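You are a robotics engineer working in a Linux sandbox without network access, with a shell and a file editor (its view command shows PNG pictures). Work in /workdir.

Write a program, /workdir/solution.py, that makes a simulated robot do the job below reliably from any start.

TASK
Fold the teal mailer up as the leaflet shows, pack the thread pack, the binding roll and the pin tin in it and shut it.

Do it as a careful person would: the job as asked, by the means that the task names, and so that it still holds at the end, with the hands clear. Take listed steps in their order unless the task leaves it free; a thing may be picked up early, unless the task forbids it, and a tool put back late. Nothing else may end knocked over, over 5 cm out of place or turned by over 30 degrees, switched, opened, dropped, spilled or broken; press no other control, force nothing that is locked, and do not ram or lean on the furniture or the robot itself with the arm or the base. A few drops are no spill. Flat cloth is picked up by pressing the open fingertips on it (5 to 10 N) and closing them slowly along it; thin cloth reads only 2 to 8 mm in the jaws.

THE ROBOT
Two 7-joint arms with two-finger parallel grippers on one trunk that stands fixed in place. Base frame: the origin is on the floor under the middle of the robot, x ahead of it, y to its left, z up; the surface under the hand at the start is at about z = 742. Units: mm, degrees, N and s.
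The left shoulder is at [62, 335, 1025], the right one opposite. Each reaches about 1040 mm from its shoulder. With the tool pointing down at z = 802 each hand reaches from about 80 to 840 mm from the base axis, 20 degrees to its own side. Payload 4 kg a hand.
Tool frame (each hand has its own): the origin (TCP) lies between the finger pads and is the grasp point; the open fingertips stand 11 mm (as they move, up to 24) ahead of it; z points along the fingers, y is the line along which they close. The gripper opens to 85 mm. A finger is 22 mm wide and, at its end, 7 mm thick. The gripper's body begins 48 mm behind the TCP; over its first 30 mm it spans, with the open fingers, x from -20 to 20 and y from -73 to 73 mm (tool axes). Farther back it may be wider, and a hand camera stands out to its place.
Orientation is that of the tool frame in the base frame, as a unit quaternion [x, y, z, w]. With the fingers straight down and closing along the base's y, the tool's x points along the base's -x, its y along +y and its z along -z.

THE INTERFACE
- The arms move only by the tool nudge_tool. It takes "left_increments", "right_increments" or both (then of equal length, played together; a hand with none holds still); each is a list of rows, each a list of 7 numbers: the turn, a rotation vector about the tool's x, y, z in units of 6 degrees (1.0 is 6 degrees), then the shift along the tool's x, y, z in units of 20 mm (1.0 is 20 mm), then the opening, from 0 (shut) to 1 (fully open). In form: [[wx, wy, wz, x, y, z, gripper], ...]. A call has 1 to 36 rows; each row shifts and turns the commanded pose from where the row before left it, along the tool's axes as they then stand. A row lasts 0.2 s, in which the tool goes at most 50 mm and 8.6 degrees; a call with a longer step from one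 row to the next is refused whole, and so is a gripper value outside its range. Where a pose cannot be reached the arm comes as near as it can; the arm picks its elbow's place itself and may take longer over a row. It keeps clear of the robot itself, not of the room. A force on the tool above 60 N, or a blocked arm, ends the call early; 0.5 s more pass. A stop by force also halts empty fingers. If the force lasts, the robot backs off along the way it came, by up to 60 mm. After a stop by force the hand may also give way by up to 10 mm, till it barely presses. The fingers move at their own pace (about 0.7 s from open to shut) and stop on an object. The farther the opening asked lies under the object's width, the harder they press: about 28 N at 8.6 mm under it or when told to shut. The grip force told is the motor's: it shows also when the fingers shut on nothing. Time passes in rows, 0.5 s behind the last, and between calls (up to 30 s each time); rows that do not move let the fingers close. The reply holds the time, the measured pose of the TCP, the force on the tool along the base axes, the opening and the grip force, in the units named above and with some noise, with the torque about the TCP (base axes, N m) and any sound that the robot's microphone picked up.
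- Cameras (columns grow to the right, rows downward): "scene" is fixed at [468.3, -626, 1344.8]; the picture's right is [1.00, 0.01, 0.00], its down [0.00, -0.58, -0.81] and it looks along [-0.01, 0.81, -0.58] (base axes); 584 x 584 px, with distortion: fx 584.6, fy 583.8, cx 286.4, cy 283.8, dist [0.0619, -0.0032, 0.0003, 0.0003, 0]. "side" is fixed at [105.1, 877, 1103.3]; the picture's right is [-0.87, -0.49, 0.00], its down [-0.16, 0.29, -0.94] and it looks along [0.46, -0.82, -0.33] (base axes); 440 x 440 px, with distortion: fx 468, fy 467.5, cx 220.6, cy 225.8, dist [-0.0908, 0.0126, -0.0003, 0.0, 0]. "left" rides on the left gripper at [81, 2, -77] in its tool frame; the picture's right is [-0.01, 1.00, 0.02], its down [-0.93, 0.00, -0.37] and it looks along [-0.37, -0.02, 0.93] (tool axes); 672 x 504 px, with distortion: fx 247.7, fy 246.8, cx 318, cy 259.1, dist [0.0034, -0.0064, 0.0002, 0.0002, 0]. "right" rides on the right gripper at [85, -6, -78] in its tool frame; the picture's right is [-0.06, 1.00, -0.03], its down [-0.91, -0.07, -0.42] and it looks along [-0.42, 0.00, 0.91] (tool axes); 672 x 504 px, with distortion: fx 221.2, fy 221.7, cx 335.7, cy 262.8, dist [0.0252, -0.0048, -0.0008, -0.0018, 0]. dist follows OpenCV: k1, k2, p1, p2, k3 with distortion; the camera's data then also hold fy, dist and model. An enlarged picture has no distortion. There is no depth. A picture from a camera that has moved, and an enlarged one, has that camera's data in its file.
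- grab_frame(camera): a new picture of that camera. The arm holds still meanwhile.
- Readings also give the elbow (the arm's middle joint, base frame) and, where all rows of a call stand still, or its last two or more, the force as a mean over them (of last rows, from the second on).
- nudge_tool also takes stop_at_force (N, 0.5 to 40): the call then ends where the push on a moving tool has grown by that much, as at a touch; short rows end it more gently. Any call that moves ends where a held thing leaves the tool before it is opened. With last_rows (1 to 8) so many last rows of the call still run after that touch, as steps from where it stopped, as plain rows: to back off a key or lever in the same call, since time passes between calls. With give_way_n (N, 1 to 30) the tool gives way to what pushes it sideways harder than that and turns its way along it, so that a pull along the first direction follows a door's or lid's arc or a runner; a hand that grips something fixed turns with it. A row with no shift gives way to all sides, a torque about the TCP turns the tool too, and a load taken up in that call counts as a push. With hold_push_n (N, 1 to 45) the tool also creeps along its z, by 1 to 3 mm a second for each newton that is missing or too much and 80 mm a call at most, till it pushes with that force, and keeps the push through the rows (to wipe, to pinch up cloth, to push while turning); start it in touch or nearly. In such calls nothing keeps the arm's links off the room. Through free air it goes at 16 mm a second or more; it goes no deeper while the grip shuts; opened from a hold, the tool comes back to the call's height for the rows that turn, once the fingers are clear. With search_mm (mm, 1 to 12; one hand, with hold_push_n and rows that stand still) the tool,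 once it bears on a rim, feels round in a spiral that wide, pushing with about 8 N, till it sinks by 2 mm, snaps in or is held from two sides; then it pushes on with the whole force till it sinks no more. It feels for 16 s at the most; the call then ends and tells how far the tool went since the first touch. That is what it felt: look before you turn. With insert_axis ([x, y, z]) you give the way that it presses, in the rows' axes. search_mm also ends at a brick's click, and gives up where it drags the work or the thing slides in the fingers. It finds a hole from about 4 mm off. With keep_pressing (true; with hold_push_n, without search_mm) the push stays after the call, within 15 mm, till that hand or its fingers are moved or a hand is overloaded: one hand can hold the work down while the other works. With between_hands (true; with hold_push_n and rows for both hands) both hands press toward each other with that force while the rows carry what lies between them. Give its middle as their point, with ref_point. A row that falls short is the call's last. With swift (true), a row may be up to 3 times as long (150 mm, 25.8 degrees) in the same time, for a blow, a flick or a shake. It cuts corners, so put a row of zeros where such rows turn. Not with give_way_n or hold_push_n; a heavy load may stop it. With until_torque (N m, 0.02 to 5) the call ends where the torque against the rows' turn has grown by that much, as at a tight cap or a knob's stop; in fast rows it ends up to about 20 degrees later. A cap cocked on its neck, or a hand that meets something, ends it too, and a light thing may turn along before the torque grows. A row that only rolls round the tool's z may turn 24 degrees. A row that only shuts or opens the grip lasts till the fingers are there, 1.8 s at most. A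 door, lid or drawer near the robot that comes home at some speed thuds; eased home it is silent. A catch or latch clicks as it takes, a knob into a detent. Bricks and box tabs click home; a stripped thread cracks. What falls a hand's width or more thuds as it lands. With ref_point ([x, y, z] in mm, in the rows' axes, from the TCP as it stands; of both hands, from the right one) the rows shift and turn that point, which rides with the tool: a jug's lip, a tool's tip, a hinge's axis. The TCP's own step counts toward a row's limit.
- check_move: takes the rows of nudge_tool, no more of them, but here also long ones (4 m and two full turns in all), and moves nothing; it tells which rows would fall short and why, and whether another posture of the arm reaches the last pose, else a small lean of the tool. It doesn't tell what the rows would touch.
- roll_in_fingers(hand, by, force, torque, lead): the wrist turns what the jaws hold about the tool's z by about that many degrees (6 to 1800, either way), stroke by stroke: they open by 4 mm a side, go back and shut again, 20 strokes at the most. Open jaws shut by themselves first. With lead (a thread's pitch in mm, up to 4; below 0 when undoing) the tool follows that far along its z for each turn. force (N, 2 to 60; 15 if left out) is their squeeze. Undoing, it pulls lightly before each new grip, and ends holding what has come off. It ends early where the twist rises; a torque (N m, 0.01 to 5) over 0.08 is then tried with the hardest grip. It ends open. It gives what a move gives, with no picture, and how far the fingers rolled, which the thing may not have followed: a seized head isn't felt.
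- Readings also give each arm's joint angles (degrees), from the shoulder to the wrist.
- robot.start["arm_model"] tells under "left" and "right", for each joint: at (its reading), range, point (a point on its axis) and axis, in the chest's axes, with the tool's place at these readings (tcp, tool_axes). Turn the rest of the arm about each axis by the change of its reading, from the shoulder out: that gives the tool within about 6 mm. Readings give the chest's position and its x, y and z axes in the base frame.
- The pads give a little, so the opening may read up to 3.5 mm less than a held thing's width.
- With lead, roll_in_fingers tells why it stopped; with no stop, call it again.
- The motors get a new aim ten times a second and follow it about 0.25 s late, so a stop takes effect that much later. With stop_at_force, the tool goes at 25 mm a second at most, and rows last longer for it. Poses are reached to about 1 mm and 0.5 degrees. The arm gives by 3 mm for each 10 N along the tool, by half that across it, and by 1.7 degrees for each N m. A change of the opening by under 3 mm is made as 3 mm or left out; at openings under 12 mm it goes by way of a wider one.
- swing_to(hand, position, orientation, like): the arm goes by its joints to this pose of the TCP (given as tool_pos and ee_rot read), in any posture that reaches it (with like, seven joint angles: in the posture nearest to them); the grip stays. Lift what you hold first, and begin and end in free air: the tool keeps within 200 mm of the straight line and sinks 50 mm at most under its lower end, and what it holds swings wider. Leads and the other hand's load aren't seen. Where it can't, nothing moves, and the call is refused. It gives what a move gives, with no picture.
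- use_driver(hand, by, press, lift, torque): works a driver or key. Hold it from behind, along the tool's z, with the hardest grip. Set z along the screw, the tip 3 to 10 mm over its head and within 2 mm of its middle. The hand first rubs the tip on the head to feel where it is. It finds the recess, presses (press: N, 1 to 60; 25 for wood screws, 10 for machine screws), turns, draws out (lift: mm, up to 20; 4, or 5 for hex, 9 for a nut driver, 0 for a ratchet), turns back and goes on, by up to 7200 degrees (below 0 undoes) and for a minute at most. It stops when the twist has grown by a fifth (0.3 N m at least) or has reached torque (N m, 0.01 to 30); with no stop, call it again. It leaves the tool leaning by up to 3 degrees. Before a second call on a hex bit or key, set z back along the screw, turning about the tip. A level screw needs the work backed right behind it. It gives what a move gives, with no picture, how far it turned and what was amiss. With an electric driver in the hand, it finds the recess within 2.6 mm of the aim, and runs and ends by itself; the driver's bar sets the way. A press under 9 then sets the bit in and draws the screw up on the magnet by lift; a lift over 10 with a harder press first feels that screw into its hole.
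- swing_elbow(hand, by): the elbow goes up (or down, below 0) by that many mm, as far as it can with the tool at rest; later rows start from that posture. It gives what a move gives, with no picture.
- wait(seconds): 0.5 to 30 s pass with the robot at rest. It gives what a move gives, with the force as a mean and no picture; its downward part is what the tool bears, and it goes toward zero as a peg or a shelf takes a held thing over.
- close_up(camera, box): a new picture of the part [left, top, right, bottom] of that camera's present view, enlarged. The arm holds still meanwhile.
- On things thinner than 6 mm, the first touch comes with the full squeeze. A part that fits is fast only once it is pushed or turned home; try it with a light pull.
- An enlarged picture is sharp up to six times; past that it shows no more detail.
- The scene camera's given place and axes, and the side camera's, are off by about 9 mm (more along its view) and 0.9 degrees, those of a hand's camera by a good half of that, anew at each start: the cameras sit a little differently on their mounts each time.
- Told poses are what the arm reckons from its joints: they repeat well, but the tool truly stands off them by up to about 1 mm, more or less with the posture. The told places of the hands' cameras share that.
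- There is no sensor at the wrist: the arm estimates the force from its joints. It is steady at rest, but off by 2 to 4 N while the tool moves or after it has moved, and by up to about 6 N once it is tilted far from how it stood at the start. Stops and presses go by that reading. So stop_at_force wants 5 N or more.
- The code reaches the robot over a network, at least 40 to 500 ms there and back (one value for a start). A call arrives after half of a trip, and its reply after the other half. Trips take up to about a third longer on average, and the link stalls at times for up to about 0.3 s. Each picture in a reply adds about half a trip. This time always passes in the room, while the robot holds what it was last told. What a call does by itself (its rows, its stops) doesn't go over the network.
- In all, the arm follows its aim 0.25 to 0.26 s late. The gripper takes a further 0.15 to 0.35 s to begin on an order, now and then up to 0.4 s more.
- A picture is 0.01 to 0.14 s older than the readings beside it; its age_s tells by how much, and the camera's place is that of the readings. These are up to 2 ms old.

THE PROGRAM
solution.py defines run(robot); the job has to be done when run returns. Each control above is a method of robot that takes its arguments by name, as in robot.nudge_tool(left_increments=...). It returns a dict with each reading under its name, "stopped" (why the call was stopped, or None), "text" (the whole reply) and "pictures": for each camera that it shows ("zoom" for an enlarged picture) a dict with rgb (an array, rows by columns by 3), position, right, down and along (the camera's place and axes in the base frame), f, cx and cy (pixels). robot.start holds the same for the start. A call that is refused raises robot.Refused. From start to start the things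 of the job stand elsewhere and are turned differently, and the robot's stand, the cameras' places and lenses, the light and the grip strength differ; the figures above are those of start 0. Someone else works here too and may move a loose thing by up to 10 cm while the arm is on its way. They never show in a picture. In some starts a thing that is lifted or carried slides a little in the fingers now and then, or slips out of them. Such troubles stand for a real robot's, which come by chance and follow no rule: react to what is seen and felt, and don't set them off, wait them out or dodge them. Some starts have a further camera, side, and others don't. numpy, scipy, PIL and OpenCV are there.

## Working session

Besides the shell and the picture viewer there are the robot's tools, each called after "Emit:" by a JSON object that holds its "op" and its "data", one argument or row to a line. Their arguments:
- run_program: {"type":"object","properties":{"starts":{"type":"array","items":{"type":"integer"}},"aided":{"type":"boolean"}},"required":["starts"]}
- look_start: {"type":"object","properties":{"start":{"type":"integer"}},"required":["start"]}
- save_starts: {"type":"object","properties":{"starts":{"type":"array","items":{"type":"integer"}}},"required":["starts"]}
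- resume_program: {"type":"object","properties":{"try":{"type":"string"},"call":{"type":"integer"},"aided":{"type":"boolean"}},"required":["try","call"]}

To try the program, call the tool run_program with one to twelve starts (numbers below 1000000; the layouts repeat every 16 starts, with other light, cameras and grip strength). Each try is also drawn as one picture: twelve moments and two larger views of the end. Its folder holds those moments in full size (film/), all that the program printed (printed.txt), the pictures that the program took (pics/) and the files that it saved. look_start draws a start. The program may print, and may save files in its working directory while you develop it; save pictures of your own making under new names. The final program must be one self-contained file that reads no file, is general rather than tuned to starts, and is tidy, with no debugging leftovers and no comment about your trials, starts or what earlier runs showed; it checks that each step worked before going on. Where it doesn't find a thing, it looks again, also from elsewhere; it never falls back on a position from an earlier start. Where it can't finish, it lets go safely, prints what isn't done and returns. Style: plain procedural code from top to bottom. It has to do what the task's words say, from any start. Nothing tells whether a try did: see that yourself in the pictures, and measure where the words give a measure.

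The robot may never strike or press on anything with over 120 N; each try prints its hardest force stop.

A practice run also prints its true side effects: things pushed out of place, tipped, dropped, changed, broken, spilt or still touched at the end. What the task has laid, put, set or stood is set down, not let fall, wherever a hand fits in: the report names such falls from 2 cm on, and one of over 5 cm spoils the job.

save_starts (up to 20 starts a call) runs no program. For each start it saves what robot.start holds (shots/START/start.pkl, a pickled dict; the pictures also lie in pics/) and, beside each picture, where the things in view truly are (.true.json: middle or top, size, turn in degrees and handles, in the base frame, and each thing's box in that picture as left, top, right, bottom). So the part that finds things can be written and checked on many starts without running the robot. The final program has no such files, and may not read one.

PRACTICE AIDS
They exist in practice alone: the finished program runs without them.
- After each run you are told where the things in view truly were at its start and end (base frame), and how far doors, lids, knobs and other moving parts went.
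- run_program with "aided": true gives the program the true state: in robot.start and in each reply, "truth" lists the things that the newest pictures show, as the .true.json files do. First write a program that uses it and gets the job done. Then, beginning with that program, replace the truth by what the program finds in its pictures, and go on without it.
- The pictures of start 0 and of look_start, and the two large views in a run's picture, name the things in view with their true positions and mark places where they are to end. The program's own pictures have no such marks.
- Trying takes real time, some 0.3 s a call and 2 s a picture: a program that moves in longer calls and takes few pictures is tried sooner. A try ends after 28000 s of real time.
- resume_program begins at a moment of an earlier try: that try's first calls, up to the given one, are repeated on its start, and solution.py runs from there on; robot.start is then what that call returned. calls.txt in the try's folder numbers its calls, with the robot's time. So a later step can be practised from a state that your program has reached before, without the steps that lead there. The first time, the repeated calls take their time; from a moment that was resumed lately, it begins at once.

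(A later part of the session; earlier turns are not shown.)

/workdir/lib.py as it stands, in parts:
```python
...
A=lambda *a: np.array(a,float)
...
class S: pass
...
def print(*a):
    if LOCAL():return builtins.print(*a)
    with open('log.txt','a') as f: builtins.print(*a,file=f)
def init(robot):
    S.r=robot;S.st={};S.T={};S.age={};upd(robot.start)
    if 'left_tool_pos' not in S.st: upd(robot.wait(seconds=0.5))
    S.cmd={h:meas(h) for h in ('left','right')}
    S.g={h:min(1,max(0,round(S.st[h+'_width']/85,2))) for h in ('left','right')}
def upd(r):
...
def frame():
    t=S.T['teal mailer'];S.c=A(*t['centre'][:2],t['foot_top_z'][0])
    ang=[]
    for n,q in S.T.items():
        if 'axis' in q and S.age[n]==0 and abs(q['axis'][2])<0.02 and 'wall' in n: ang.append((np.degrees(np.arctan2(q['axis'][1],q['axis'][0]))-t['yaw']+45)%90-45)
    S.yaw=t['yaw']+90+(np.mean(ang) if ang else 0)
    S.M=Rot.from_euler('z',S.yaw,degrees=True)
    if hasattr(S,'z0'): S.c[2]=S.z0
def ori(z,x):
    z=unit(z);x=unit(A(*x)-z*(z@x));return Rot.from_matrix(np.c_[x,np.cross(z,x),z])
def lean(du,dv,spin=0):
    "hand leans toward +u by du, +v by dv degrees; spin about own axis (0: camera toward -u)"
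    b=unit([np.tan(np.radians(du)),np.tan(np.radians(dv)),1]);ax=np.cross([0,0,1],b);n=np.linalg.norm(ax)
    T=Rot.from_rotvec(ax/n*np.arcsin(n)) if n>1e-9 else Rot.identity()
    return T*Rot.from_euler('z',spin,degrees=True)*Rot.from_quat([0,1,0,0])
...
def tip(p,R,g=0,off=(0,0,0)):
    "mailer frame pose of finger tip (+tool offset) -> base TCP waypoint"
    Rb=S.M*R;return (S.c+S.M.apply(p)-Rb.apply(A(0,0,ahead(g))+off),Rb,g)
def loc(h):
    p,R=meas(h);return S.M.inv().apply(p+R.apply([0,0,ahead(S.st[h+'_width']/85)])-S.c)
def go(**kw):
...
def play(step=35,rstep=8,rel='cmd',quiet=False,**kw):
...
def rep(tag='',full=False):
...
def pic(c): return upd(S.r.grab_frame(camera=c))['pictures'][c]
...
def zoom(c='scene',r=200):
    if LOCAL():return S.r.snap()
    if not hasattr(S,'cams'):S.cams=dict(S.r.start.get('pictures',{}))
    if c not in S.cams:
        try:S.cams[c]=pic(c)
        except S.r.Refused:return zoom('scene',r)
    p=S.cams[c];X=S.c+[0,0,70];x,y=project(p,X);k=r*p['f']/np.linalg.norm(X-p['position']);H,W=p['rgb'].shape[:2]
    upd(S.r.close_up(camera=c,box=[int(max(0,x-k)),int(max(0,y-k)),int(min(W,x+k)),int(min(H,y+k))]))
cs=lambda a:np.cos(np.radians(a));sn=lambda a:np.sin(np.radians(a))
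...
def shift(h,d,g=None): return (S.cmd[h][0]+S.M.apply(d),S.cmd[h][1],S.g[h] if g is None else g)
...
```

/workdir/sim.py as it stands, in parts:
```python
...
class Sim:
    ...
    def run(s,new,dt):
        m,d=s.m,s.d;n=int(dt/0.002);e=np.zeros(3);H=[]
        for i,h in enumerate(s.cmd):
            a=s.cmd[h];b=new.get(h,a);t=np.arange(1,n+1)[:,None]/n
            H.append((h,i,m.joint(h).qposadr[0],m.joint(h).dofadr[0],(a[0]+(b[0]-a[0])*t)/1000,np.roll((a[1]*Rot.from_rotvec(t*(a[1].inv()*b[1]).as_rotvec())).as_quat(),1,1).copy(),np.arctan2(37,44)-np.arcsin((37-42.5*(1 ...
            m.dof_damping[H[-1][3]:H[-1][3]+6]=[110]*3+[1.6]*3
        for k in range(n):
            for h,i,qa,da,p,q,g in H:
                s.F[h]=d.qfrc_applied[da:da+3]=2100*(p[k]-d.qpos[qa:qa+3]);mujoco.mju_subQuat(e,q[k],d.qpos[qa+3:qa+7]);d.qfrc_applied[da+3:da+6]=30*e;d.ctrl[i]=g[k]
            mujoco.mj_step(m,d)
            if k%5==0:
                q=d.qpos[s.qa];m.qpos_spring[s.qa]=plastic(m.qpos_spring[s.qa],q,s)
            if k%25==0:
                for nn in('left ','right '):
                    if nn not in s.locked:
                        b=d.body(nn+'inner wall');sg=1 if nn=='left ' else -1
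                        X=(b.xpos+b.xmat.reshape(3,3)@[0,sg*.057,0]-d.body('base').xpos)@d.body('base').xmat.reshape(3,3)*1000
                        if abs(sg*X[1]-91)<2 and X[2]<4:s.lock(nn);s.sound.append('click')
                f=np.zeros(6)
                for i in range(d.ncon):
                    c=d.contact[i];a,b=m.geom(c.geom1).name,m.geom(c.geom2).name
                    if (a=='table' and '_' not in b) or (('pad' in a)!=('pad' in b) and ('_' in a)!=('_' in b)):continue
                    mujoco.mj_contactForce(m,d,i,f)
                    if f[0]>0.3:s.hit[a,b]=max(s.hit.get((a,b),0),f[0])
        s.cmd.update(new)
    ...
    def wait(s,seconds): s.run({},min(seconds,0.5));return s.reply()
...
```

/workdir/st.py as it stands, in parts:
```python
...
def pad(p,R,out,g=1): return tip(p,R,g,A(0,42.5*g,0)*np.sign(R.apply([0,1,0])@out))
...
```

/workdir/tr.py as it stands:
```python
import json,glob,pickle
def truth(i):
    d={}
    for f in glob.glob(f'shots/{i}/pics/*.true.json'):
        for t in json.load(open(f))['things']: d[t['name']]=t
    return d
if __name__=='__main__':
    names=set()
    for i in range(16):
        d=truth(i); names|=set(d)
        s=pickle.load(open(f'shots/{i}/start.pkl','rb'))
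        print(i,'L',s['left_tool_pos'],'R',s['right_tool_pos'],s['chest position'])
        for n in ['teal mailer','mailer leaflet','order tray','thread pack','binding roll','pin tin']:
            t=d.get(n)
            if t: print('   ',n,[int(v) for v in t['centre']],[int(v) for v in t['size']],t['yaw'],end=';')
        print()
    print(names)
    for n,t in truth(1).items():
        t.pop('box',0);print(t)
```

```bash
cd /workdir
cat >> st.py <<'E'
def tuck_grip(h,th,g,back=0,gam=None,phi=90):
    s=SG[h];gam=gam or(55 if h=='left' else 28)
    t=A(-cs(phi-th),0,sn(phi-th));b=cs(gam)*s*V+sn(gam)*t;x=cs(gam)*t-sn(gam)*s*V
    if h=='left':x=-x
    p=A(59-114.5*cs(phi),0,60.35+114.5*sn(phi))+t*(22 if h=='left' else 30)+s*V*55
    return tip(p+b*back,ori(-b,x),g)
def wing(h,wend=16):
    s=SG[h];R=lean(0,s*50,-90)
    W=lambda d,n,w=32,z=128:pad(A(59-n,s*(87+d+7),z-8),R,-U,w/85)
    go(**{h:[W(85,-25,z=170),W(85,-25)]})
    play(**{h:[W(36,-25),W(36,-10),W(35,3),W(28,15),W(16,23),W(0,27),W(-20,27),W(-32,27)]});rep('in',1)
    play(**{h:[W(-36,20,24),W(-36,wend-1.35,wend)]+[W(-36,wend-1.35,wend)]*2});rep('pinch',1);zoom('side',200)
    play(**{h:[W(-36,wend-1.35+(32-wend)/2)]*3+[W(-30,27),W(30,27),W(60,27,z=150)]});rep('rest',1)
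def stM():
    frame();G=lambda g,b=0:tuck_grip('left',0,g,b)
    play(left=[tip(A(-10,170,200),lean(0,20,-45),0.6),G(0.6,90)],right=[tip(A(-10,-170,160),lean(0,-20,-45),0.4),tip(A(30,-200,160),lean(0,-50,-90),0.4)])
    go(left=[G(0.6,60)]);play(left=[G(0.6),G(0),G(0)]);rep('grip',1)
    wing('right')
def stN():
    G=lambda g,b=0:tuck_grip('right',0,g,b);L=lambda g,b=0:tuck_grip('left',0,g,b)
    play(left=[L(0.5)]*3+[L(0.5,90)]);rep('',1);frame()
    go(right=[G(0.6,110),G(0.6,60)]);play(right=[G(0.6),G(0),G(0)]);rep('grip',1)
    wing('left')
def backing(z,du=0): return tip(A(59+1.35+11+du,10,z),lean(20,0,180),1)
def stO():
    go(left=[tip(A(130,170,150),lean(15,25,-135),1),backing(120,50),backing(35,12)]);play(left=[backing(35)]);rep('back',1)
    G=lambda th,g=0,b=0:tuck_grip('right',th,g,b)
    play(right=[G(a) for a in range(10,101,10)]);rep('peak',1);zoom('side',200)
    play(right=[G(a) for a in range(90,49,-10)]+[G(50,0.4)]*3+[G(50,0.4,70)]);rep('rest',1)
def steer(phi,th,b=36,w=70,ln=5):
    t=A(-cs(phi-th),0,sn(phi-th));n=A(sn(phi-th),0,cs(phi-th))
    return pad(A(59-114.5*cs(phi),-25,60.35+114.5*sn(phi))+b*t+1.35*n,lean(ln,-15,-90),-U,w/85)
def stP():
    p=steer(88,50,ln=-15,w=0);go(right=[shift('right',[0,0,70]),(p[0]+[0,0,35],)+p[1:]])
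    play(right=[steer(88,50,ln=-15,w=0),steer(88,70,ln=-15,w=0),steer(86,88,ln=-15,w=0)],step=10);rep('a',1);zoom('side',200)
    play(right=[steer(f,92,ln=-15,w=0) for f in(78,70,62,54,46)]);rep('b',1);zoom('side',200)
    play(right=[steer(f,t,ln=-15,w=0) for f,t in((41,100),(37,106),(32,108))]);rep('c',1);zoom('side',200)
    play(right=[steer(f,t,ln=-15,w=0) for f,t in((27,108),(21,106))]);rep('d',1);zoom('side',200)
E
P='items=True' ./loc J 'r.view=(215,25);stM();stN();stO();save("O");r.snap()'
```

```text
   ! ['left front ear/left inner wall 1', 'right front ear/right inner wall 1', 'left back ear/left inner wall 1', 'right back ear/right inner wall 1']
   ! ['left front ear/left inner wall 1', 'right front ear/right inner wall 1', 'left back ear/left inner wall 1', 'right back ear/right inner wall 1']
   ! ['left front ear/left inner wall 1', 'right front ear/right inner wall 1', 'left back ear/left inner wall 1', 'right back ear/right inner wall 1', 'left back ear/left outer wall 0', 'right back ear/right outer wall 0']
grip t210 l[59,55,196] f[0,0,-1] w2 | F=91 B=88 lfe=89 rfe=89 lbe=89 rbe=89 lo=89 lt=89 li=89 ro=89 rt=89 ri=89 lw=8 tk=2 x=431 y=126 yaw=-89
   ! ['left front ear/left inner wall 1', 'right front ear/right inner wall 1', 'left back ear/left outer wall 0', 'left back ear/left inner wall 1', 'right back ear/right outer wall 0', 'right back ear/right inner wall 1', 'base/item0 0', 'base/item2 0']
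   ! ['left front ear/left inner wall 1', 'right front ear/right inner wall 1', 'left back ear/left inner wall 2', 'right back ear/right inner wall 2', 'left back ear/left outer wall 0', 'right back ear/right outer wall 0', 'right lid wing/right_fol-1 2', 'base/item2 0', 'base/item1 0']
in t215 r[47,-63,120] f[-1,-1,-0] w32 | B=85 lid=5 rw=138
   ! ['left front ear/left inner wall 1', 'right front ear/right inner wall 1', 'left back ear/left outer wall 0', 'left back ear/left inner wall 1', 'right back ear/right outer wall 0', 'right back ear/right inner wall 1', 'base/item1 0', 'base/item2 0', 'base/item0 0']
pinch t217 r[52,-58,120] f[-0,-1,-0] w16 | B=86 rw=158 tk=0 x=433
   ! ['left front ear/left inner wall 1', 'right front ear/right inner wall 1', 'left back ear/left inner wall 1', 'right back ear/right inner wall 1', 'left back ear/left outer wall 0', 'right back ear/right outer wall 0']
rest t219 r[48,-154,142] f[0,0,0] w32 | lid=1 rw=95 tk=2 x=430
   ! ['left front ear/left inner wall 1', 'right front ear/right inner wall 1', 'left back ear/left outer wall 0', 'left back ear/left inner wall 1', 'right back ear/right outer wall 0', 'right back ear/right inner wall 1']
 t221 l[59,107,271] f[0,0,0] w42 |
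   ! ['left front ear/left inner wall 1', 'right front ear/right inner wall 1', 'left back ear/left inner wall 0', 'right back ear/right inner wall 0']
   ! ['left front ear/left inner wall 1', 'right front ear/right inner wall 1', 'left back ear/left inner wall 1', 'right back ear/right inner wall 1', 'left back ear/left outer wall 1', 'right back ear/right outer wall 1']
grip t225 r[59,-55,205] f[0,0,-0] w2 | lid=4 tk=-1 x=428
   ! ['left front ear/left inner wall 1', 'right front ear/right inner wall 1', 'left back ear/left inner wall 0', 'right back ear/right inner wall 0']
   ! ['left front ear/left inner wall 1', 'right front ear/right inner wall 1', 'left back ear/left inner wall 1', 'right back ear/right inner wall 1', 'left lid wing/left_fol-1 1', 'left back ear/left outer wall 0', 'right back ear/right outer wall 0', 'base/item2 0']
in t230 l[48,63,120] f[-1,2,-0] w32 | lid=1 lw=141 tk=4 x=418 y=123
   ! ['left front ear/left inner wall 1', 'right front ear/right inner wall 1', 'left back ear/left inner wall 1', 'right back ear/right inner wall 1', 'base/item1 0']
pinch t231 l[52,59,120] f[-0,1,-0] w16 | lid=4 lw=158 tk=0 x=426 y=125
   ! ['left front ear/left inner wall 1', 'right front ear/right inner wall 1', 'left back ear/left inner wall 1', 'right back ear/right inner wall 1', 'left back ear/left outer wall 0', 'right back ear/right outer wall 0', 'base/item1 0']
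rest t234 l[48,154,142] f[0,0,0] w32 | lid=2 lw=95 x=424
   ! ['left front ear/left inner wall 1', 'right front ear/right inner wall 1', 'left back ear/left inner wall 0', 'right back ear/right inner wall 0']
   ! ['left front ear/left inner wall 1', 'right front ear/right inner wall 1', 'left back ear/left inner wall 0', 'right back ear/right inner wall 0', 'lid/left_lump 6']
back t239 l[73,10,35] f[3,0,-0] w85 | lid=-1 tk=4 x=415
   ! ['left front ear/left inner wall 1', 'right front ear/right inner wall 1', 'lid/left_lump 6', 'left back ear/left inner wall 1', 'right back ear/right inner wall 1', 'base/item1 0', 'right back ear/right outer wall 0', 'left back ear/left outer wall 0', 'right lid wing/right_fol-1 6']
peak t244 r[28,-55,170] f[-2,-1,1] w2 | lid=6 tk=96 x=428 yaw=-86
   ! ['left front ear/left inner wall 1', 'right front ear/right inner wall 1', 'right lid wing/right_fol-1 3', 'left back ear/left inner wall 1', 'right back ear/right inner wall 1', 'base/item2 0', 'lid/left_lump 4', 'left back ear/left outer wall 0', 'right back ear/right outer wall 0']
rest t248 r[11,-117,215] f[0,0,0] w34 | B=88 lid=4 tk=49 x=426 y=128
```

View /workdir/pics/a.jpg

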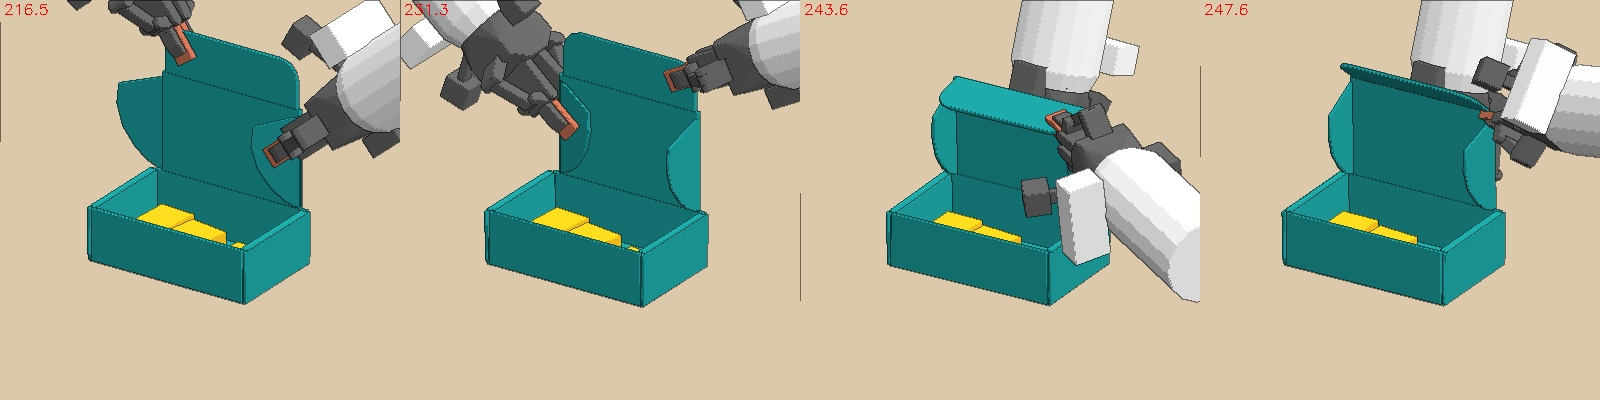

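```bash
cd /workdir; sed -i "s/if f\[0\]>0.3:s.hit/if f[0]>(0.5 if '_' in a+b else 3):s.hit/" sim.py
sed -i 's/lean(20,0,180),1)$/lean(27,0,180),1)/' st.py
P='items=True' ./loc J 'r.view=(215,25);stM();stN();stO();save("O")' | tail -4
P='items=True' ./loc O 'r.view=(265,10);S.c[0]=432;rep("",1);stP();play(right=[shift("right",[-30,0,10])]);rep("",1);r.snap()'
```

```text
   ! ['right lid wing/right_fol-1 8']
peak t244 r[28,-55,170] f[-2,-0,1] w2 | lid=7 tk=96 x=430
   ! ['right lid wing/right_fol-1 5']
rest t248 r[11,-117,215] f[0,0,0] w34 | lid=1 tk=50
 t248 l[69,11,35] f[0,0,0] w85 r[8,-116,215] f[0,0,0] w34 | F=90 B=87 lfe=89 rfe=89 lbe=89 rbe=89 lo=89 lt=89 li=89 ro=89 rt=89 ri=89 lw=95 rw=94 tk=50 x=429 y=126 yaw=-88
   ! ['lid/left_lump 2']
a t253 r[15,-25,176] f[-1,-0,2] w-0 | B=85 lid=4 tk=96
b t255 r[-47,-25,119] f[-1,-0,2] w-0 | B=89 lid=41 tk=102 x=430
c t257 r[-49,-25,87] f[-2,-0,2] w-0 | lid=56 tk=115
   ! ['tuck flap/right_fol1 5']
d t258 r[-54,-25,67] f[-4,-0,2] w-0 | lid=67 tk=111 x=432
   ! ['tuck flap/right_fol1 4']
 t259 r[-83,-25,76] f[-1,-0,1] w-0 | F=88 B=91 lid=63 tk=77
```

View /workdir/pics/a.jpg

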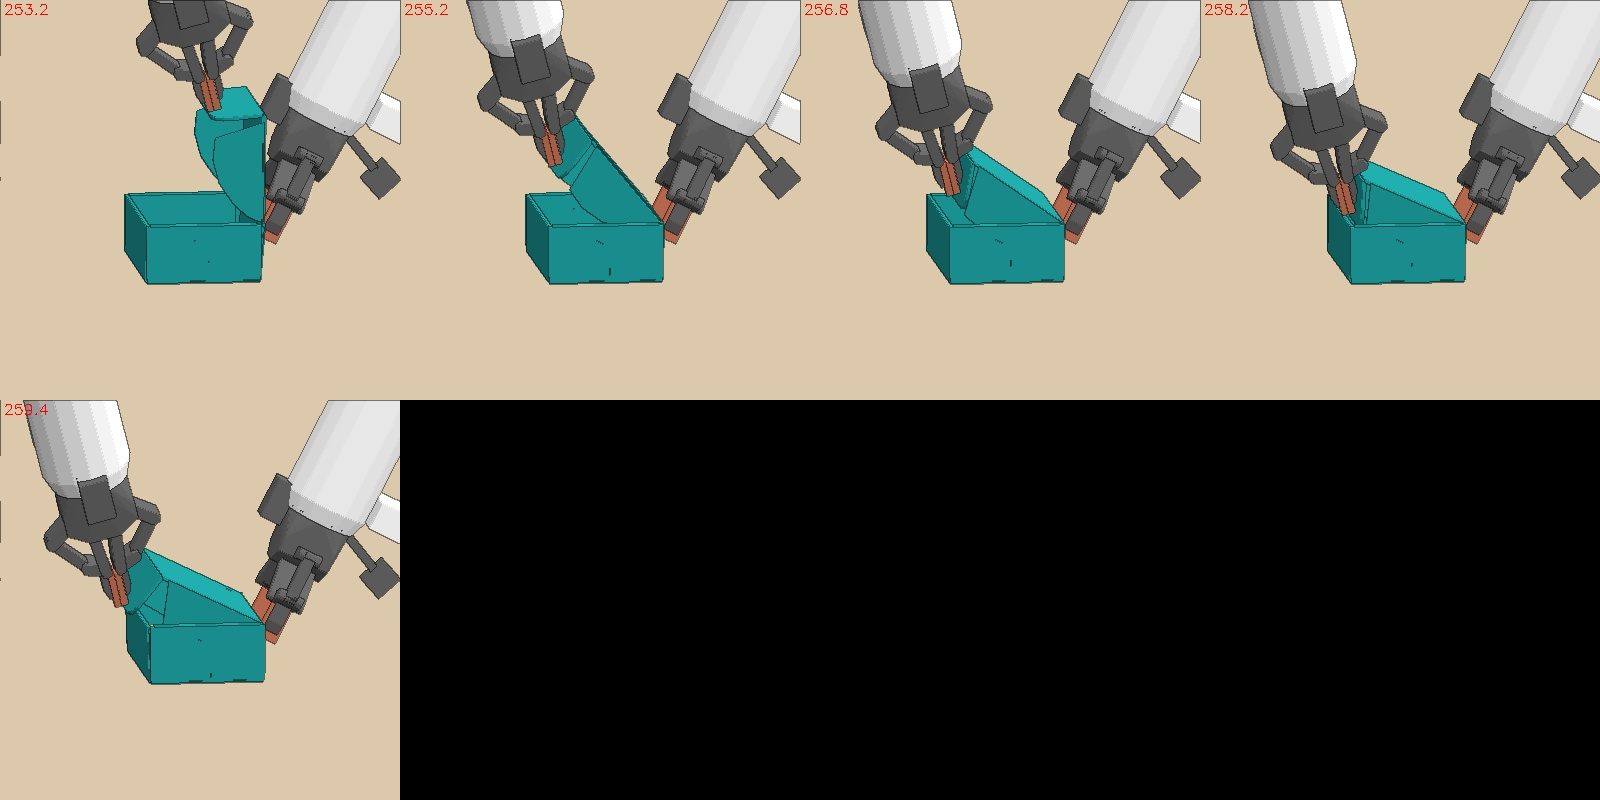

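```bash
cd /workdir; python3 - <<'E'
s=open('st.py').read()
s=s[:s.index('def backing')]+'''def backing(z,du=0): return tip(A(59+1.35+10+du,5,z),lean(29,0,180),1)
def stO():
    frame();go(left=[tip(A(130,170,150),lean(15,25,-135),1),backing(120,50),backing(40,12)]);play(left=[backing(40)]);rep('back',1)
    G=lambda th,f=90,g=0,b=0:tuck_grip('right',th,g,b,phi=f)
    play(right=[G(a) for a in range(0,101,10)]);rep('peak',1);zoom('side',200)
    play(right=[G(100-a,90-a) for a in range(10,41,10)]);rep('lid',1)
    play(right=[G(55,60),G(50,70)]+[G(50,70,0.4)]*3+[G(50,70,0.4,70)]);rep('rest',1)
def steer(phi,th,b=36,w=57,ln=-10):
    t=A(-cs(phi-th),0,sn(phi-th));n=A(sn(phi-th),0,cs(phi-th))
    return pad(A(59-114.5*cs(phi),-5,60.35+114.5*sn(phi))+b*t+1.35*n,lean(ln,0,-90),-U,w/85)
def stP():
    frame();p=steer(70,50);go(right=[shift('right',[0,0,70]),(p[0]+[0,0,35],)+p[1:]])
    play(right=[steer(70,50),steer(68,70),steer(64,88)],step=10);rep('a',1);zoom('side',200)
    play(right=[steer(f,t) for f,t in((56,92),(48,96),(42,102),(37,107),(32,108))]);rep('c',1);zoom('side',200)
    play(right=[steer(f,t) for f,t in((27,108),(21,106))]);rep('d',1);zoom('side',200)
    P=lambda u,z:pad(A(u,-5,z),lean(-10,0,-90),U,57/85)
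    play(right=[P(-12,80),P(-22,78),P(-32,72),P(-40,64)]);rep('e',1)
    for z in(60,57,54):play(right=[P(-42,z)]);rep('f',1)
    play(right=[P(-42,64),P(-42,110)]);rep('rest',1);zoom('side',200)
'''
open('st.py','w').write(s)
E
P='items=True' ./loc J 'r.view=(215,25);stM();stN();stO();save("O")' | tail -7
P='items=True' ./loc O 'r.view=(265,10);rep("",1);stP()'
```

```text
rest t234 l[48,154,142] f[0,0,0] w32 | lid=2 lw=95 x=424
back t239 l[70,5,40] f[0,-0,-0] w85 | tk=2 x=422
   ! ['right lid wing/right_fol-1 10']
peak t244 r[28,-55,170] f[-3,-1,1] w2 | lid=6 tk=97 y=123
   ! ['right lid wing/right_fol-1 7']
lid t246 r[-44,-55,143] f[-0,-0,1] w2 | B=91 lid=38 tk=60 x=424
rest t248 r[-39,-117,189] f[0,0,0] w34 | lid=16 tk=50
 t249 l[70,5,40] f[0,0,0] w85 r[-41,-115,189] f[0,0,0] w34 | F=90 B=91 lfe=89 rfe=89 lbe=89 rbe=89 lo=89 lt=89 li=89 ro=89 rt=89 ri=89 lid=16 lw=95 rw=94 tk=50 x=424 y=124 yaw=-88
a t255 r[3,-5,156] f[-1,0,2] w57 | lid=26 tk=86
c t257 r[-21,-5,92] f[-3,0,2] w57 | lid=57 tk=104 x=426
   ! ['front wall/tuck flap 8']
d t258 r[-26,-5,75] f[-4,-0,10] w57 | F=86 lid=72 tk=98
   ! ['base/item0 4', 'left lid wing/item0 7', 'left front ear/left wall top 4', 'right front ear/right wall top 4']
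e t260 r[-68,-5,65] f[1,-0,12] w57 | F=84 lid=86 lw=93 tk=91 x=396 tilt=5
   ! ['left front ear/left wall top 4', 'right front ear/right wall top 4']
f t261 r[-71,-5,64] f[-1,-1,18] w57 | lid=89 tk=89 tilt=8
   ! ['left front ear/left wall top 4', 'right front ear/right wall top 4']
f t262 r[-72,-5,63] f[-2,-1,23] w57 | y=123
   ! ['left front ear/left wall top 4', 'right front ear/right wall top 4']
f t263 r[-72,-6,63] f[-3,-1,29] w57 | lid=92 tk=87 tilt=10
   ! ['left front ear/left wall top 4', 'right front ear/right wall top 4']
rest t265 r[-70,-5,105] f[0,0,0] w57 | tilt=0
```

View /workdir/pics/a.jpg

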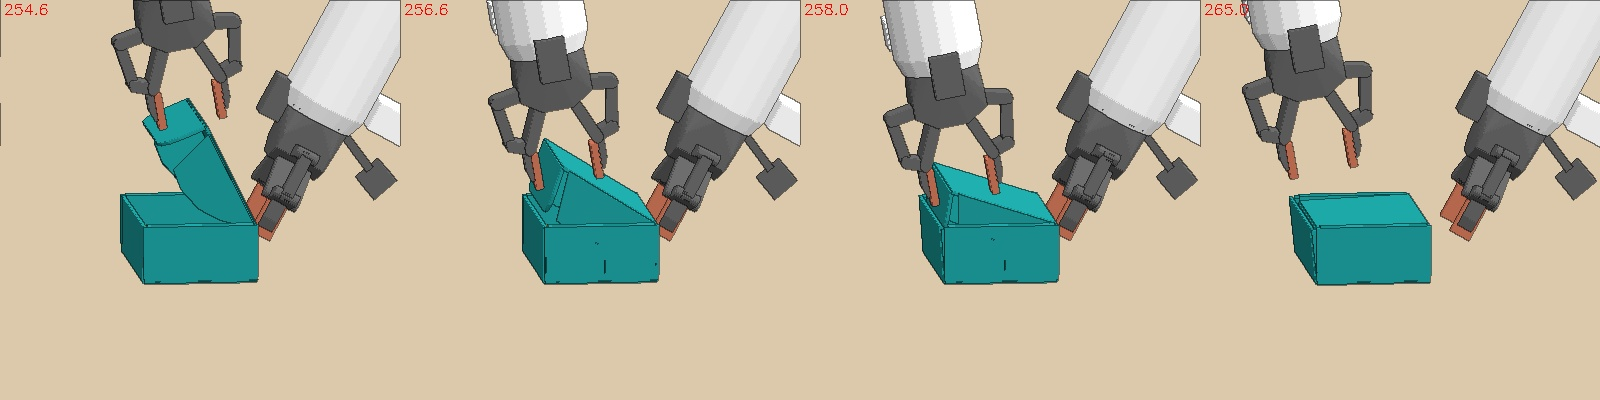

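```bash
cd /workdir; cat > /tmp/g.py <<'E'
import sys;sys.path.insert(0,'/workdir')
from tr import truth
import numpy as np
def R(a):a=np.radians(a);return np.array([[np.cos(a),-np.sin(a)],[np.sin(a),np.cos(a)]])
for i in range(16):
    d=truth(i);t=d['order tray'];m=d['teal mailer']
    s=f"{i} tray {t['centre'][:2]} yaw{t['yaw']:.0f} {[int(x) for x in t['size']]} |"
    for n in('thread pack','binding roll','pin tin'):
        q=d[n];p=R(-t['yaw'])@(np.array(q['centre'][:2])-t['centre'][:2])
        s+=f" {n[0]}({p[0]:.0f},{p[1]:.0f},{(q['yaw']-t['yaw']+90)%180-90:.0f})"
    l=d.get('mailer leaflet');s+=f" leaf {l['centre'][:2]} {l['yaw']:.0f}" if l else ''
    print(s)
d=truth(4)
for n in d:
    if 'teal mailer ' not in n: q=dict(d[n]);q.pop('box',0);print(q)
E
python3 /tmp/g.py
```

```text
0 tray [596.0, -107.0] yaw-162 [144, 266, 12] | t(13,13,-51) b(21,94,3) p(1,-94,-23) leaf [826.0, 225.0] -74Traceback (most recent call last):
  File "/tmp/g.py", line 6, in <module>
    d=truth(i);t=d['order tray'];m=d['teal mailer']
                 ~^^^^^^^^^^^^^^
KeyError: 'order tray'
```

```bash
cd /workdir; sed -i "s/d=truth(i);t=d\['order tray'\];m=d\['teal mailer'\]/d=truth(i);t=d.get('order tray')\n    if not t:print(i,[(n,q['centre'],q['size']) for n,q in d.items() if 'teal' not in n]);continue/; s/q=d\[n\];p=/q=d.get(n,t);p=/" /tmp/g.py; python3 /tmp/g.py
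```

```text
0 tray [596.0, -107.0] yaw-162 [144, 266, 12] | t(13,13,-51) b(21,94,3) p(1,-94,-23) leaf [826.0, 225.0] -74
1 [('thread pack', [643.0, -171.0, 768.0], [84.0, 41.0, 29.0]), ('binding roll', [655.0, -231.0, 768.0], [52.0, 52.0, 29.0]), ('pin tin', [641.0, -81.0, 763.0], [67.0, 43.0, 19.0])]
2 [('thread pack', [717.0, -111.0, 767.0], [81.0, 40.0, 29.0]), ('binding roll', [669.0, -43.0, 768.0], [48.0, 48.0, 31.0]), ('pin tin', [738.0, -194.0, 762.0], [65.0, 42.0, 21.0])]
3 [('thread pack', [386.0, -296.0, 763.0], [83.0, 41.0, 26.0]), ('binding roll', [375.0, -198.0, 766.0], [51.0, 51.0, 32.0]), ('pin tin', [390.0, -376.0, 760.0], [62.0, 40.0, 19.0])]
4 tray [530.0, -163.0] yaw-166 [137, 262, 12] | t(12,-3,-62) b(15,101,56) p(-5,-104,-8)
5 tray [565.0, -187.0] yaw-142 [134, 243, 12] | t(-1,8,17) b(-21,81,26) p(22,-71,10)
6 tray [547.0, -145.0] yaw22 [134, 275, 11] | t(-10,-9,45) b(-5,94,88) p(18,-81,-82)
7 tray [452.0, -179.0] yaw-87 [144, 270, 12] | t(20,-8,54) b(-10,105,-69) p(-11,-102,-31)
8 tray [499.0, -159.0] yaw-22 [136, 252, 12] | t(-2,9,-19) b(12,88,52) p(-6,-83,-10)
9 tray [567.0, -289.0] yaw-164 [132, 263, 12] | t(12,-5,17) b(17,73,31) p(24,-81,-78)
10 tray [566.0, -155.0] yaw-175 [151, 256, 11] | t(8,27,21) b(7,96,28) p(-14,-96,-4)
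11 tray [530.0, -220.0] yaw38 [147, 273, 12] | t(0,0,-86) b(-10,90,19) p(-7,-96,-18)
12 [('thread pack', [542.0, -142.0, 764.0], [80.0, 39.0, 28.0]), ('binding roll', [564.0, -206.0, 764.0], [49.0, 49.0, 29.0]), ('pin tin', [548.0, -74.0, 759.0], [64.0, 42.0, 18.0])]
13 tray [419.0, -176.0] yaw4 [136, 246, 12] | t(10,-7,-11) b(-1,92,20) p(-10,-81,-67)
14 tray [549.0, -275.0] yaw83 [135, 246, 11] | t(-10,7,-17) b(-21,73,-58) p(-18,-83,70)
15 tray [392.0, -186.0] yaw3 [131, 272, 12] | t(14,10,84) b(9,93,33) p(-23,-80,-39)
{'name': 'teal mailer', 'centre': [395.0, 230.0, 749.0], 'size': [196.0, 118.0, 3.0], 'yaw': -90.0, 'tilt': 0, 'foot_top_z': [748.0, 751.0]}
{'name': 'thread pack', 'centre': [518.0, -163.0, 765.0], 'size': [80.0, 39.0, 27.0], 'yaw': 132.0, 'tilt': 0, 'foot_top_z': [752.0, 778.0]}
{'name': 'binding roll', 'centre': [540.0, -265.0, 766.0], 'size': [49.0, 49.0, 30.0], 'yaw': 70.0, 'tilt': 0, 'foot_top_z': [752.0, 781.0]}
{'name': 'pin tin', 'centre': [510.0, -61.0, 761.0], 'size': [65.0, 42.0, 19.0], 'yaw': -174.0, 'tilt': 0, 'foot_top_z': [752.0, 771.0]}
{'name': 'order tray', 'centre': [530.0, -163.0, 754.0], 'size': [137.0, 262.0, 12.0], 'yaw': -166.0, 'tilt': 0, 'foot_top_z': [748.0, 760.0]}
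```

```bash
cd /workdir; python3 - <<'E'
s=open('st.py').read()
s=s[:s.index('def steer')]+'''def steer(phi,th,b=31,w=60,ln=-12):
    t=A(-cs(phi-th),0,sn(phi-th));n=A(sn(phi-th),0,cs(phi-th))
    return pad(A(59-114.5*cs(phi),-5,60.35+114.5*sn(phi))+b*t+1.35*n,lean(ln,0,-90),-U,w/85)
def stP():
    frame();p=steer(70,50);go(right=[shift('right',[0,0,70]),(p[0]+[0,0,35],)+p[1:]])
    play(right=[steer(70,50),steer(68,70),steer(64,88)],step=10);rep('a',1)
    play(right=[steer(f,t) for f,t in((56,92),(48,98),(42,105),(37,110),(32,111))]);rep('c',1);zoom('side',200)
    play(right=[steer(f,t) for f,t in((27,111),(23,108),(19,104))]);rep('d',1);zoom('side',200)
    P=lambda f,w,ln=-12:pad(A(59-56*cs(f),-5,61.7+56*sn(f)),lean(ln,0,-90),U,w/85)
    play(right=[P(18,66),P(18,72),P(17,78),P(17,78)]);rep('open',1)
    play(right=[P(f,78) for f in(12,8,4,1)]);rep('e',1);zoom('side',200)
    play(right=[shift('right',[0,0,40])]);rep('rest',1);frame()
    P=lambda z:tip(A(-42,0,z),lean(0,0,-90),0)
    play(right=[P(100),P(100),P(75)])
    for z in(62,59,56,53):play(right=[P(z)],step=5);rep('f',1)
    play(right=[P(64),P(110)]);rep('rest',1);zoom('side',200)
SHO={'left':A(62,335,1025),'right':A(62,-335,1025)}
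def pack(name,spot,end,tz):
    rep('',1);frame();t=S.T[name];c=A(*t['centre']);away=np.degrees(np.arctan2(*(c-SHO['right'])[1::-1]))
    w=t['size'][1];yaw=t['yaw']
    if name=='pin tin':w=t['size'][0];yaw+=90
    if name=='binding roll':d=A(*S.T['thread pack']['centre'])-c;yaw=np.degrees(np.arctan2(d[1],d[0]))
    yaw=away+(yaw-away+70)%180-70
    R0=lean(-16,0,0);Rz=lambda a:Rot.from_euler('z',a-S.yaw-180,degrees=True)*R0
    p=S.M.inv().apply(c-S.c);p[2]=t['foot_top_z'][0]-S.c[2]+tz;g=(w-5)/85;o=min(1,(w+14)/85)
    a0=np.degrees(np.arctan2(*S.cmd['right'][1].apply(U)[1::-1]));a0=away+(a0-away+150)%360-150;q=loc('right')
    go(right=[tip(A(*(q+(p-q)*k)[:2],110),Rz(a0+(yaw-a0)*k),o) for k in(0.33,0.66,1)]+[tip(p+40*Z,Rz(yaw),o)])
    play(right=[tip(p+2*Z,Rz(yaw),o),tip(p,Rz(yaw),g),tip(p,Rz(yaw),g),tip(p,Rz(yaw),g)],step=15);rep('grip');print(S.st['right_finger_force'])
    q=A(*spot,2.7+tz)
    go(right=[tip(p+20*Z,Rz(yaw),g)]+[tip(A(*(p+(q-p)*k)[:2],110),Rz(yaw+(S.yaw+180-yaw)*min(1,2*k)),g) for k in(0,0.25,0.5,1)]);rep('above',1);pic('right')
    play(right=[tip(q+10*Z,R0,g),tip(q+Z,R0,g),tip(A(*end,q[2]),R0,g)],step=15);rep('down',1)
    play(right=[shift('right',[0,0,0],(w+5)/85)]*3);rep('open',1)
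    play(right=[shift('right',[0,0,20]),shift('right',[-10,0,95])]);rep('up',1);t=S.T[name];print(S.M.inv().apply(t['centre']-S.c),t['yaw'],t['tilt'],S.age[name])
def stL():
    go(left=[tip(A(-10,260,200),lean(0,20,-45),0.6)])
    pack('binding roll',(-20,-30),(-16,-38),17);pack('pin tin',(31,-15),(35,-22),9);pack('thread pack',(0,40),(0,42),16)
'''
open('st.py','w').write(s)
E
P='items=True' ./loc O 'r.view=(265,10);rep("",1);stP()'
cat > e1.py <<'E'
def run(robot):
    init(robot);upd(robot.wait(seconds=0.5));frame()
    for f in (stL,stM,stN,stO,stP):
        print('==',f.__name__);f()
E
./mk st.py e1.py
```

```text
 t249 l[70,5,40] f[0,0,0] w85 r[-41,-115,189] f[0,0,0] w34 | F=90 B=91 lfe=89 rfe=89 lbe=89 rbe=89 lo=89 lt=89 li=89 ro=89 rt=89 ri=89 lid=16 lw=95 rw=94 tk=50 x=424 y=124 yaw=-88
a t255 r[9,-5,159] f[-1,0,2] w60 | lid=26 tk=85
c t257 r[-18,-5,98] f[-3,0,2] w60 | lid=57 tk=105 x=426
d t258 r[-25,-5,75] f[-1,0,3] w60 | F=88 lid=69 tk=101
open t260 r[-33,-5,72] f[0,0,3] w78 | F=84 tk=98
   ! ['left lid wing/item0 9', 'base/item0 5']
e t262 r[-35,-5,56] f[-1,0,2] w78 | lid=87 lw=92 tk=91
rest t263 r[-35,-5,95] f[0,0,0] w78 |
f t266 r[-42,0,62] f[-0,0,1] w0 | lid=89
f t267 r[-42,0,60] f[-1,0,1] w-0 | lid=90 tk=89
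f t269 r[-42,0,58] f[-1,0,4] w-0 |
f t270 r[-43,0,58] f[-2,0,10] w-0 | x=424
rest t271 r[-42,0,110] f[0,0,0] w-0 |
```

Emit:
{"op": "resume_program", "data": {
  "try": "026_start4",
  "call": 160,
  "aided": true
}}

```text
start 4: the program ran to its end; ended at 460 s after 105 calls; force stops 0; side effects: none; picture: runs/027_start4/film.png
truly, at the start (base frame, mm): teal mailer middle [395.0, 230.0, 749.0], turned -90.0 degrees; thread pack middle [518.0, -163.0, 765.0], turned 132.0 degrees; teal mailer inside top [399.0, 230.0, 751.0], turned -90.0 degrees; binding roll middle [540.0, -265.0, 766.0], turned 70.0 degrees; pin tin middle [510.0, -61.0, 761.0], turned -174.0 degrees; teal mailer back wall middle [483.0, 231.0, 749.0], turned to -0.0 degrees (shut 90.0, open 0.0); teal mailer lid middle [570.0, 232.0, 749.0], turned to -0.0 degrees (shut 90.0, open 0.0); teal mailer left back ear middle [481.0, 352.0, 749.0], turned to 0.0 degrees (shut 90.0, open 0.0); teal mailer right back ear middle [483.0, 110.0, 749.0], turned to 0.0 degrees (shut 90.0, open 0.0); teal mailer left lid wing middle [571.0, 340.0, 749.0], turned to 0.0 degrees (shut 90.0, open 0.0); teal mailer right lid wing middle [572.0, 123.0, 749.0], turned to 0.0 degrees (shut 90.0, open 0.0); teal mailer left outer wall middle [394.0, 358.0, 749.0], turned to -0.0 degrees (shut 90.0, open 0.0); order tray middle [530.0, -163.0, 754.0], turned -166.0 degrees; teal mailer right outer wall middle [395.0, 102.0, 749.0], turned to -0.0 degrees (shut 90.0, open 0.0); teal mailer tuck flap middle [653.0, 232.0, 749.0], turned to -0.0 degrees (shut 90.0, open 0.0); teal mailer left wall top middle [394.0, 391.0, 749.0], turned to 0.0 degrees (shut 90.0, open 0.0)
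truly, at the end (base frame, mm): teal mailer middle [424.0, 213.0, 749.0], turned -76.0 degrees; thread pack middle [409.0, 255.0, 764.0], turned 9.0 degrees; teal mailer inside top [428.0, 214.0, 751.0], turned -76.0 degrees; binding roll middle [417.0, 171.0, 765.0], turned 161.0 degrees; pin tin middle [455.0, 208.0, 760.0], turned -69.0 degrees; teal mailer back wall middle [481.0, 227.0, 779.0], turned to 91.0 degrees (shut 90.0, open 0.0); teal mailer lid middle [424.0, 213.0, 806.0], turned to 91.3 degrees (shut 90.0, open 0.0); teal mailer left back ear middle [432.0, 313.0, 777.0], turned to 89.5 degrees (shut 90.0, open 0.0); teal mailer front wall middle [366.0, 199.0, 778.0], turned to 89.3 degrees (shut 90.0, open 0.0); teal mailer tuck flap middle [369.0, 199.0, 777.0], turned to 88.3 degrees (shut 90.0, open 0.0); teal mailer right back ear middle [478.0, 128.0, 777.0], turned to 89.5 degrees (shut 90.0, open 0.0); teal mailer left lid wing middle [403.0, 298.0, 784.0], turned to 89.0 degrees (shut 90.0, open 0.0); teal mailer left inner wall middle [402.0, 302.0, 779.0], turned to 87.5 degrees (shut 90.0, open 0.0); teal mailer right lid wing middle [445.0, 128.0, 784.0], turned to 89.0 degrees (shut 90.0, open 0.0); teal mailer left wall top middle [401.0, 305.0, 808.0], turned to 91.8 degrees (shut 90.0, open 0.0); teal mailer right inner wall middle [446.0, 124.0, 780.0], turned to 95.0 degrees (shut 90.0, open 0.0)
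truly, parts that move: teal mailer back wall turns from 90 (shut) to 0 (open) degrees: -0 at the start, -0 to 91.3 on the way, 91 at the end; teal mailer lid turns from 90 (shut) to 0 (open) degrees: -0 at the start, -1.3 to 91.3 on the way, 91.3 at the end; teal mailer left back ear turns from 90 (shut) to 0 (open) degrees: 0 at the start, 0 to 99.6 on the way, 89.5 at the end; teal mailer right back ear turns from 90 (shut) to 0 (open) degrees: 0 at the start, 0 to 90 on the way, 89.5 at the end; teal mailer left lid wing turns from 90 (shut) to 0 (open) degrees: 0 at the start, 0 to 159 on the way, 89 at the end; teal mailer right lid wing turns from 90 (shut) to 0 (open) degrees: 0 at the start, -1.5 to 160.4 on the way, 89 at the end; teal mailer left outer wall turns from 90 (shut) to 0 (open) degrees: -0 at the start, -0 to 90.4 on the way, 89.5 at the end; teal mailer right outer wall turns from 90 (shut) to 0 (open) degrees: -0 at the start, -0 to 90.4 on the way, 89.6 at the end
```

```bash
cd /workdir; ./lg '027*'; Q=1 ./last '' 4 380
```

```text
# 027_start4
== stL
 t296 l[-10,260,200] f[-3,-1,2] w51 | F=89 B=89 lfe=90 rfe=90 lbe=90 rbe=90 lo=90 lt=91 li=89 ro=90 rt=84 ri=95 lw=14 x=401 y=228 yaw=-91
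grip t301 r[144,-491,21] f[0,-0,1] w48 |
10.4
above t307 r[-21,-30,111] f[0,2,-0] w48 |
down t310 r[-17,-38,20] f[-0,2,1] w48 |
open t313 r[-17,-38,21] f[0,2,2] w54 | y=226
up t316 r[-27,-38,116] f[1,2,0] w54 |
[-16.6 -39.2  17. ] 148.0 0 0
 t317 r[-27,-38,116] f[1,2,0] w54 |
grip t323 r[108,-286,13] f[1,-0,0] w65 | rw=-2 x=415 y=213 yaw=-81
20.3
above t329 r[30,-15,111] f[2,-0,1] w65 |
   off right [-3.8  7.4 21.8] 0.5 [45.3, 62.0, -40.0, 65.7, 56.7, 65.3, 86.6]
down t332 r[31,-15,35] f[-4,2,28] w66 |
   off right [-3.4  7.5 21.3] 0.6 [45.4, 62.0, -39.9, 65.6, 56.5, 65.4, 86.8]
open t335 r[31,-15,36] f[-1,3,-1] w70 |
up t338 r[23,-22,110] f[0,1,1] w70 |
[ 42. -18.  12.] -73.0 0 0
 t339 r[23,-22,110] f[0,1,1] w70 |
grip t347 r[42,-388,19] f[1,3,2] w39 | x=424 y=210 yaw=-76
12.3
   resync right [-2.   0.1  0.4]
above t359 r[0,40,110] f[1,1,-0] w39 |
down t362 r[1,41,21] f[0,-0,3] w39 | y=212
open t365 r[1,41,21] f[1,2,0] w44 |
up t368 r[-10,42,115] f[1,1,1] w44 |
[ 0.5 40.4 16. ] 9.0 0 0
== stM
grip t375 l[59,55,196] f[-4,2,2] w3 |
in t380 r[48,-63,119] f[-1,0,3] w31 | rw=141 x=421
pinch t382 r[52,-58,119] f[-1,4,1] w16 | rw=160 x=423
rest t386 r[49,-154,141] f[1,1,1] w32 | rw=88
== stN
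 t389 l[59,107,271] f[-3,1,1] w43 |
grip t394 r[60,-55,204] f[-0,2,1] w3 |
in t400 l[47,62,120] f[-2,0,1] w31 | lw=142 y=209
pinch t402 l[53,58,120] f[-4,-1,1] w16 | lw=159 y=211
rest t406 l[48,154,142] f[-3,-2,-0] w32 | lw=87 x=425
== stO
back t411 l[70,5,40] f[-3,0,1] w85 |
peak t417 r[28,-55,170] f[-5,1,6] w3 | lid=2 rw=90 tk=97 y=213
lid t420 r[-43,-57,144] f[-3,2,7] w3 | B=91 lid=37 rw=88 tk=62 y=211
rest t425 r[-38,-117,190] f[-0,3,-0] w34 | lid=17 y=213
== stP
   ! ['right hand out of reach, approached as far as the arm can: row 13 (row 13: the arm would meet the other arm; short by 4.0 mm and 2']
   resync right [ 0.5 -3.9  0. ]
   ! ['right hand out of reach, approached as far as the arm can: row 2 (row 2: the arm would meet the other arm; short by 9.0 mm and 0.0']
a t435 r[19,-6,215] f[2,1,-0] w61 | tk=50
c t438 r[-18,-4,97] f[-3,2,5] w62 | lid=54 tk=106
d t441 r[-24,-4,76] f[-1,1,4] w62 | lid=66 tk=104
open t444 r[-32,-5,71] f[4,0,3] w79 |
e t446 r[-35,-5,57] f[0,0,4] w79 | lid=83 tk=96
rest t448 r[-35,-5,95] f[1,3,1] w79 |
f t452 r[-42,0,63] f[2,2,2] w0 | lid=88 lw=89 tk=92
f t454 r[-41,1,59] f[2,1,1] w0 | lid=90 tk=90
f t456 r[-41,0,57] f[1,-0,2] w0 | tk=88
f t458 r[-41,0,57] f[0,-2,6] w0 |
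rest t460 r[-42,-0,110] f[1,3,-0] w0 |
/workdir/runs/027_start4
```

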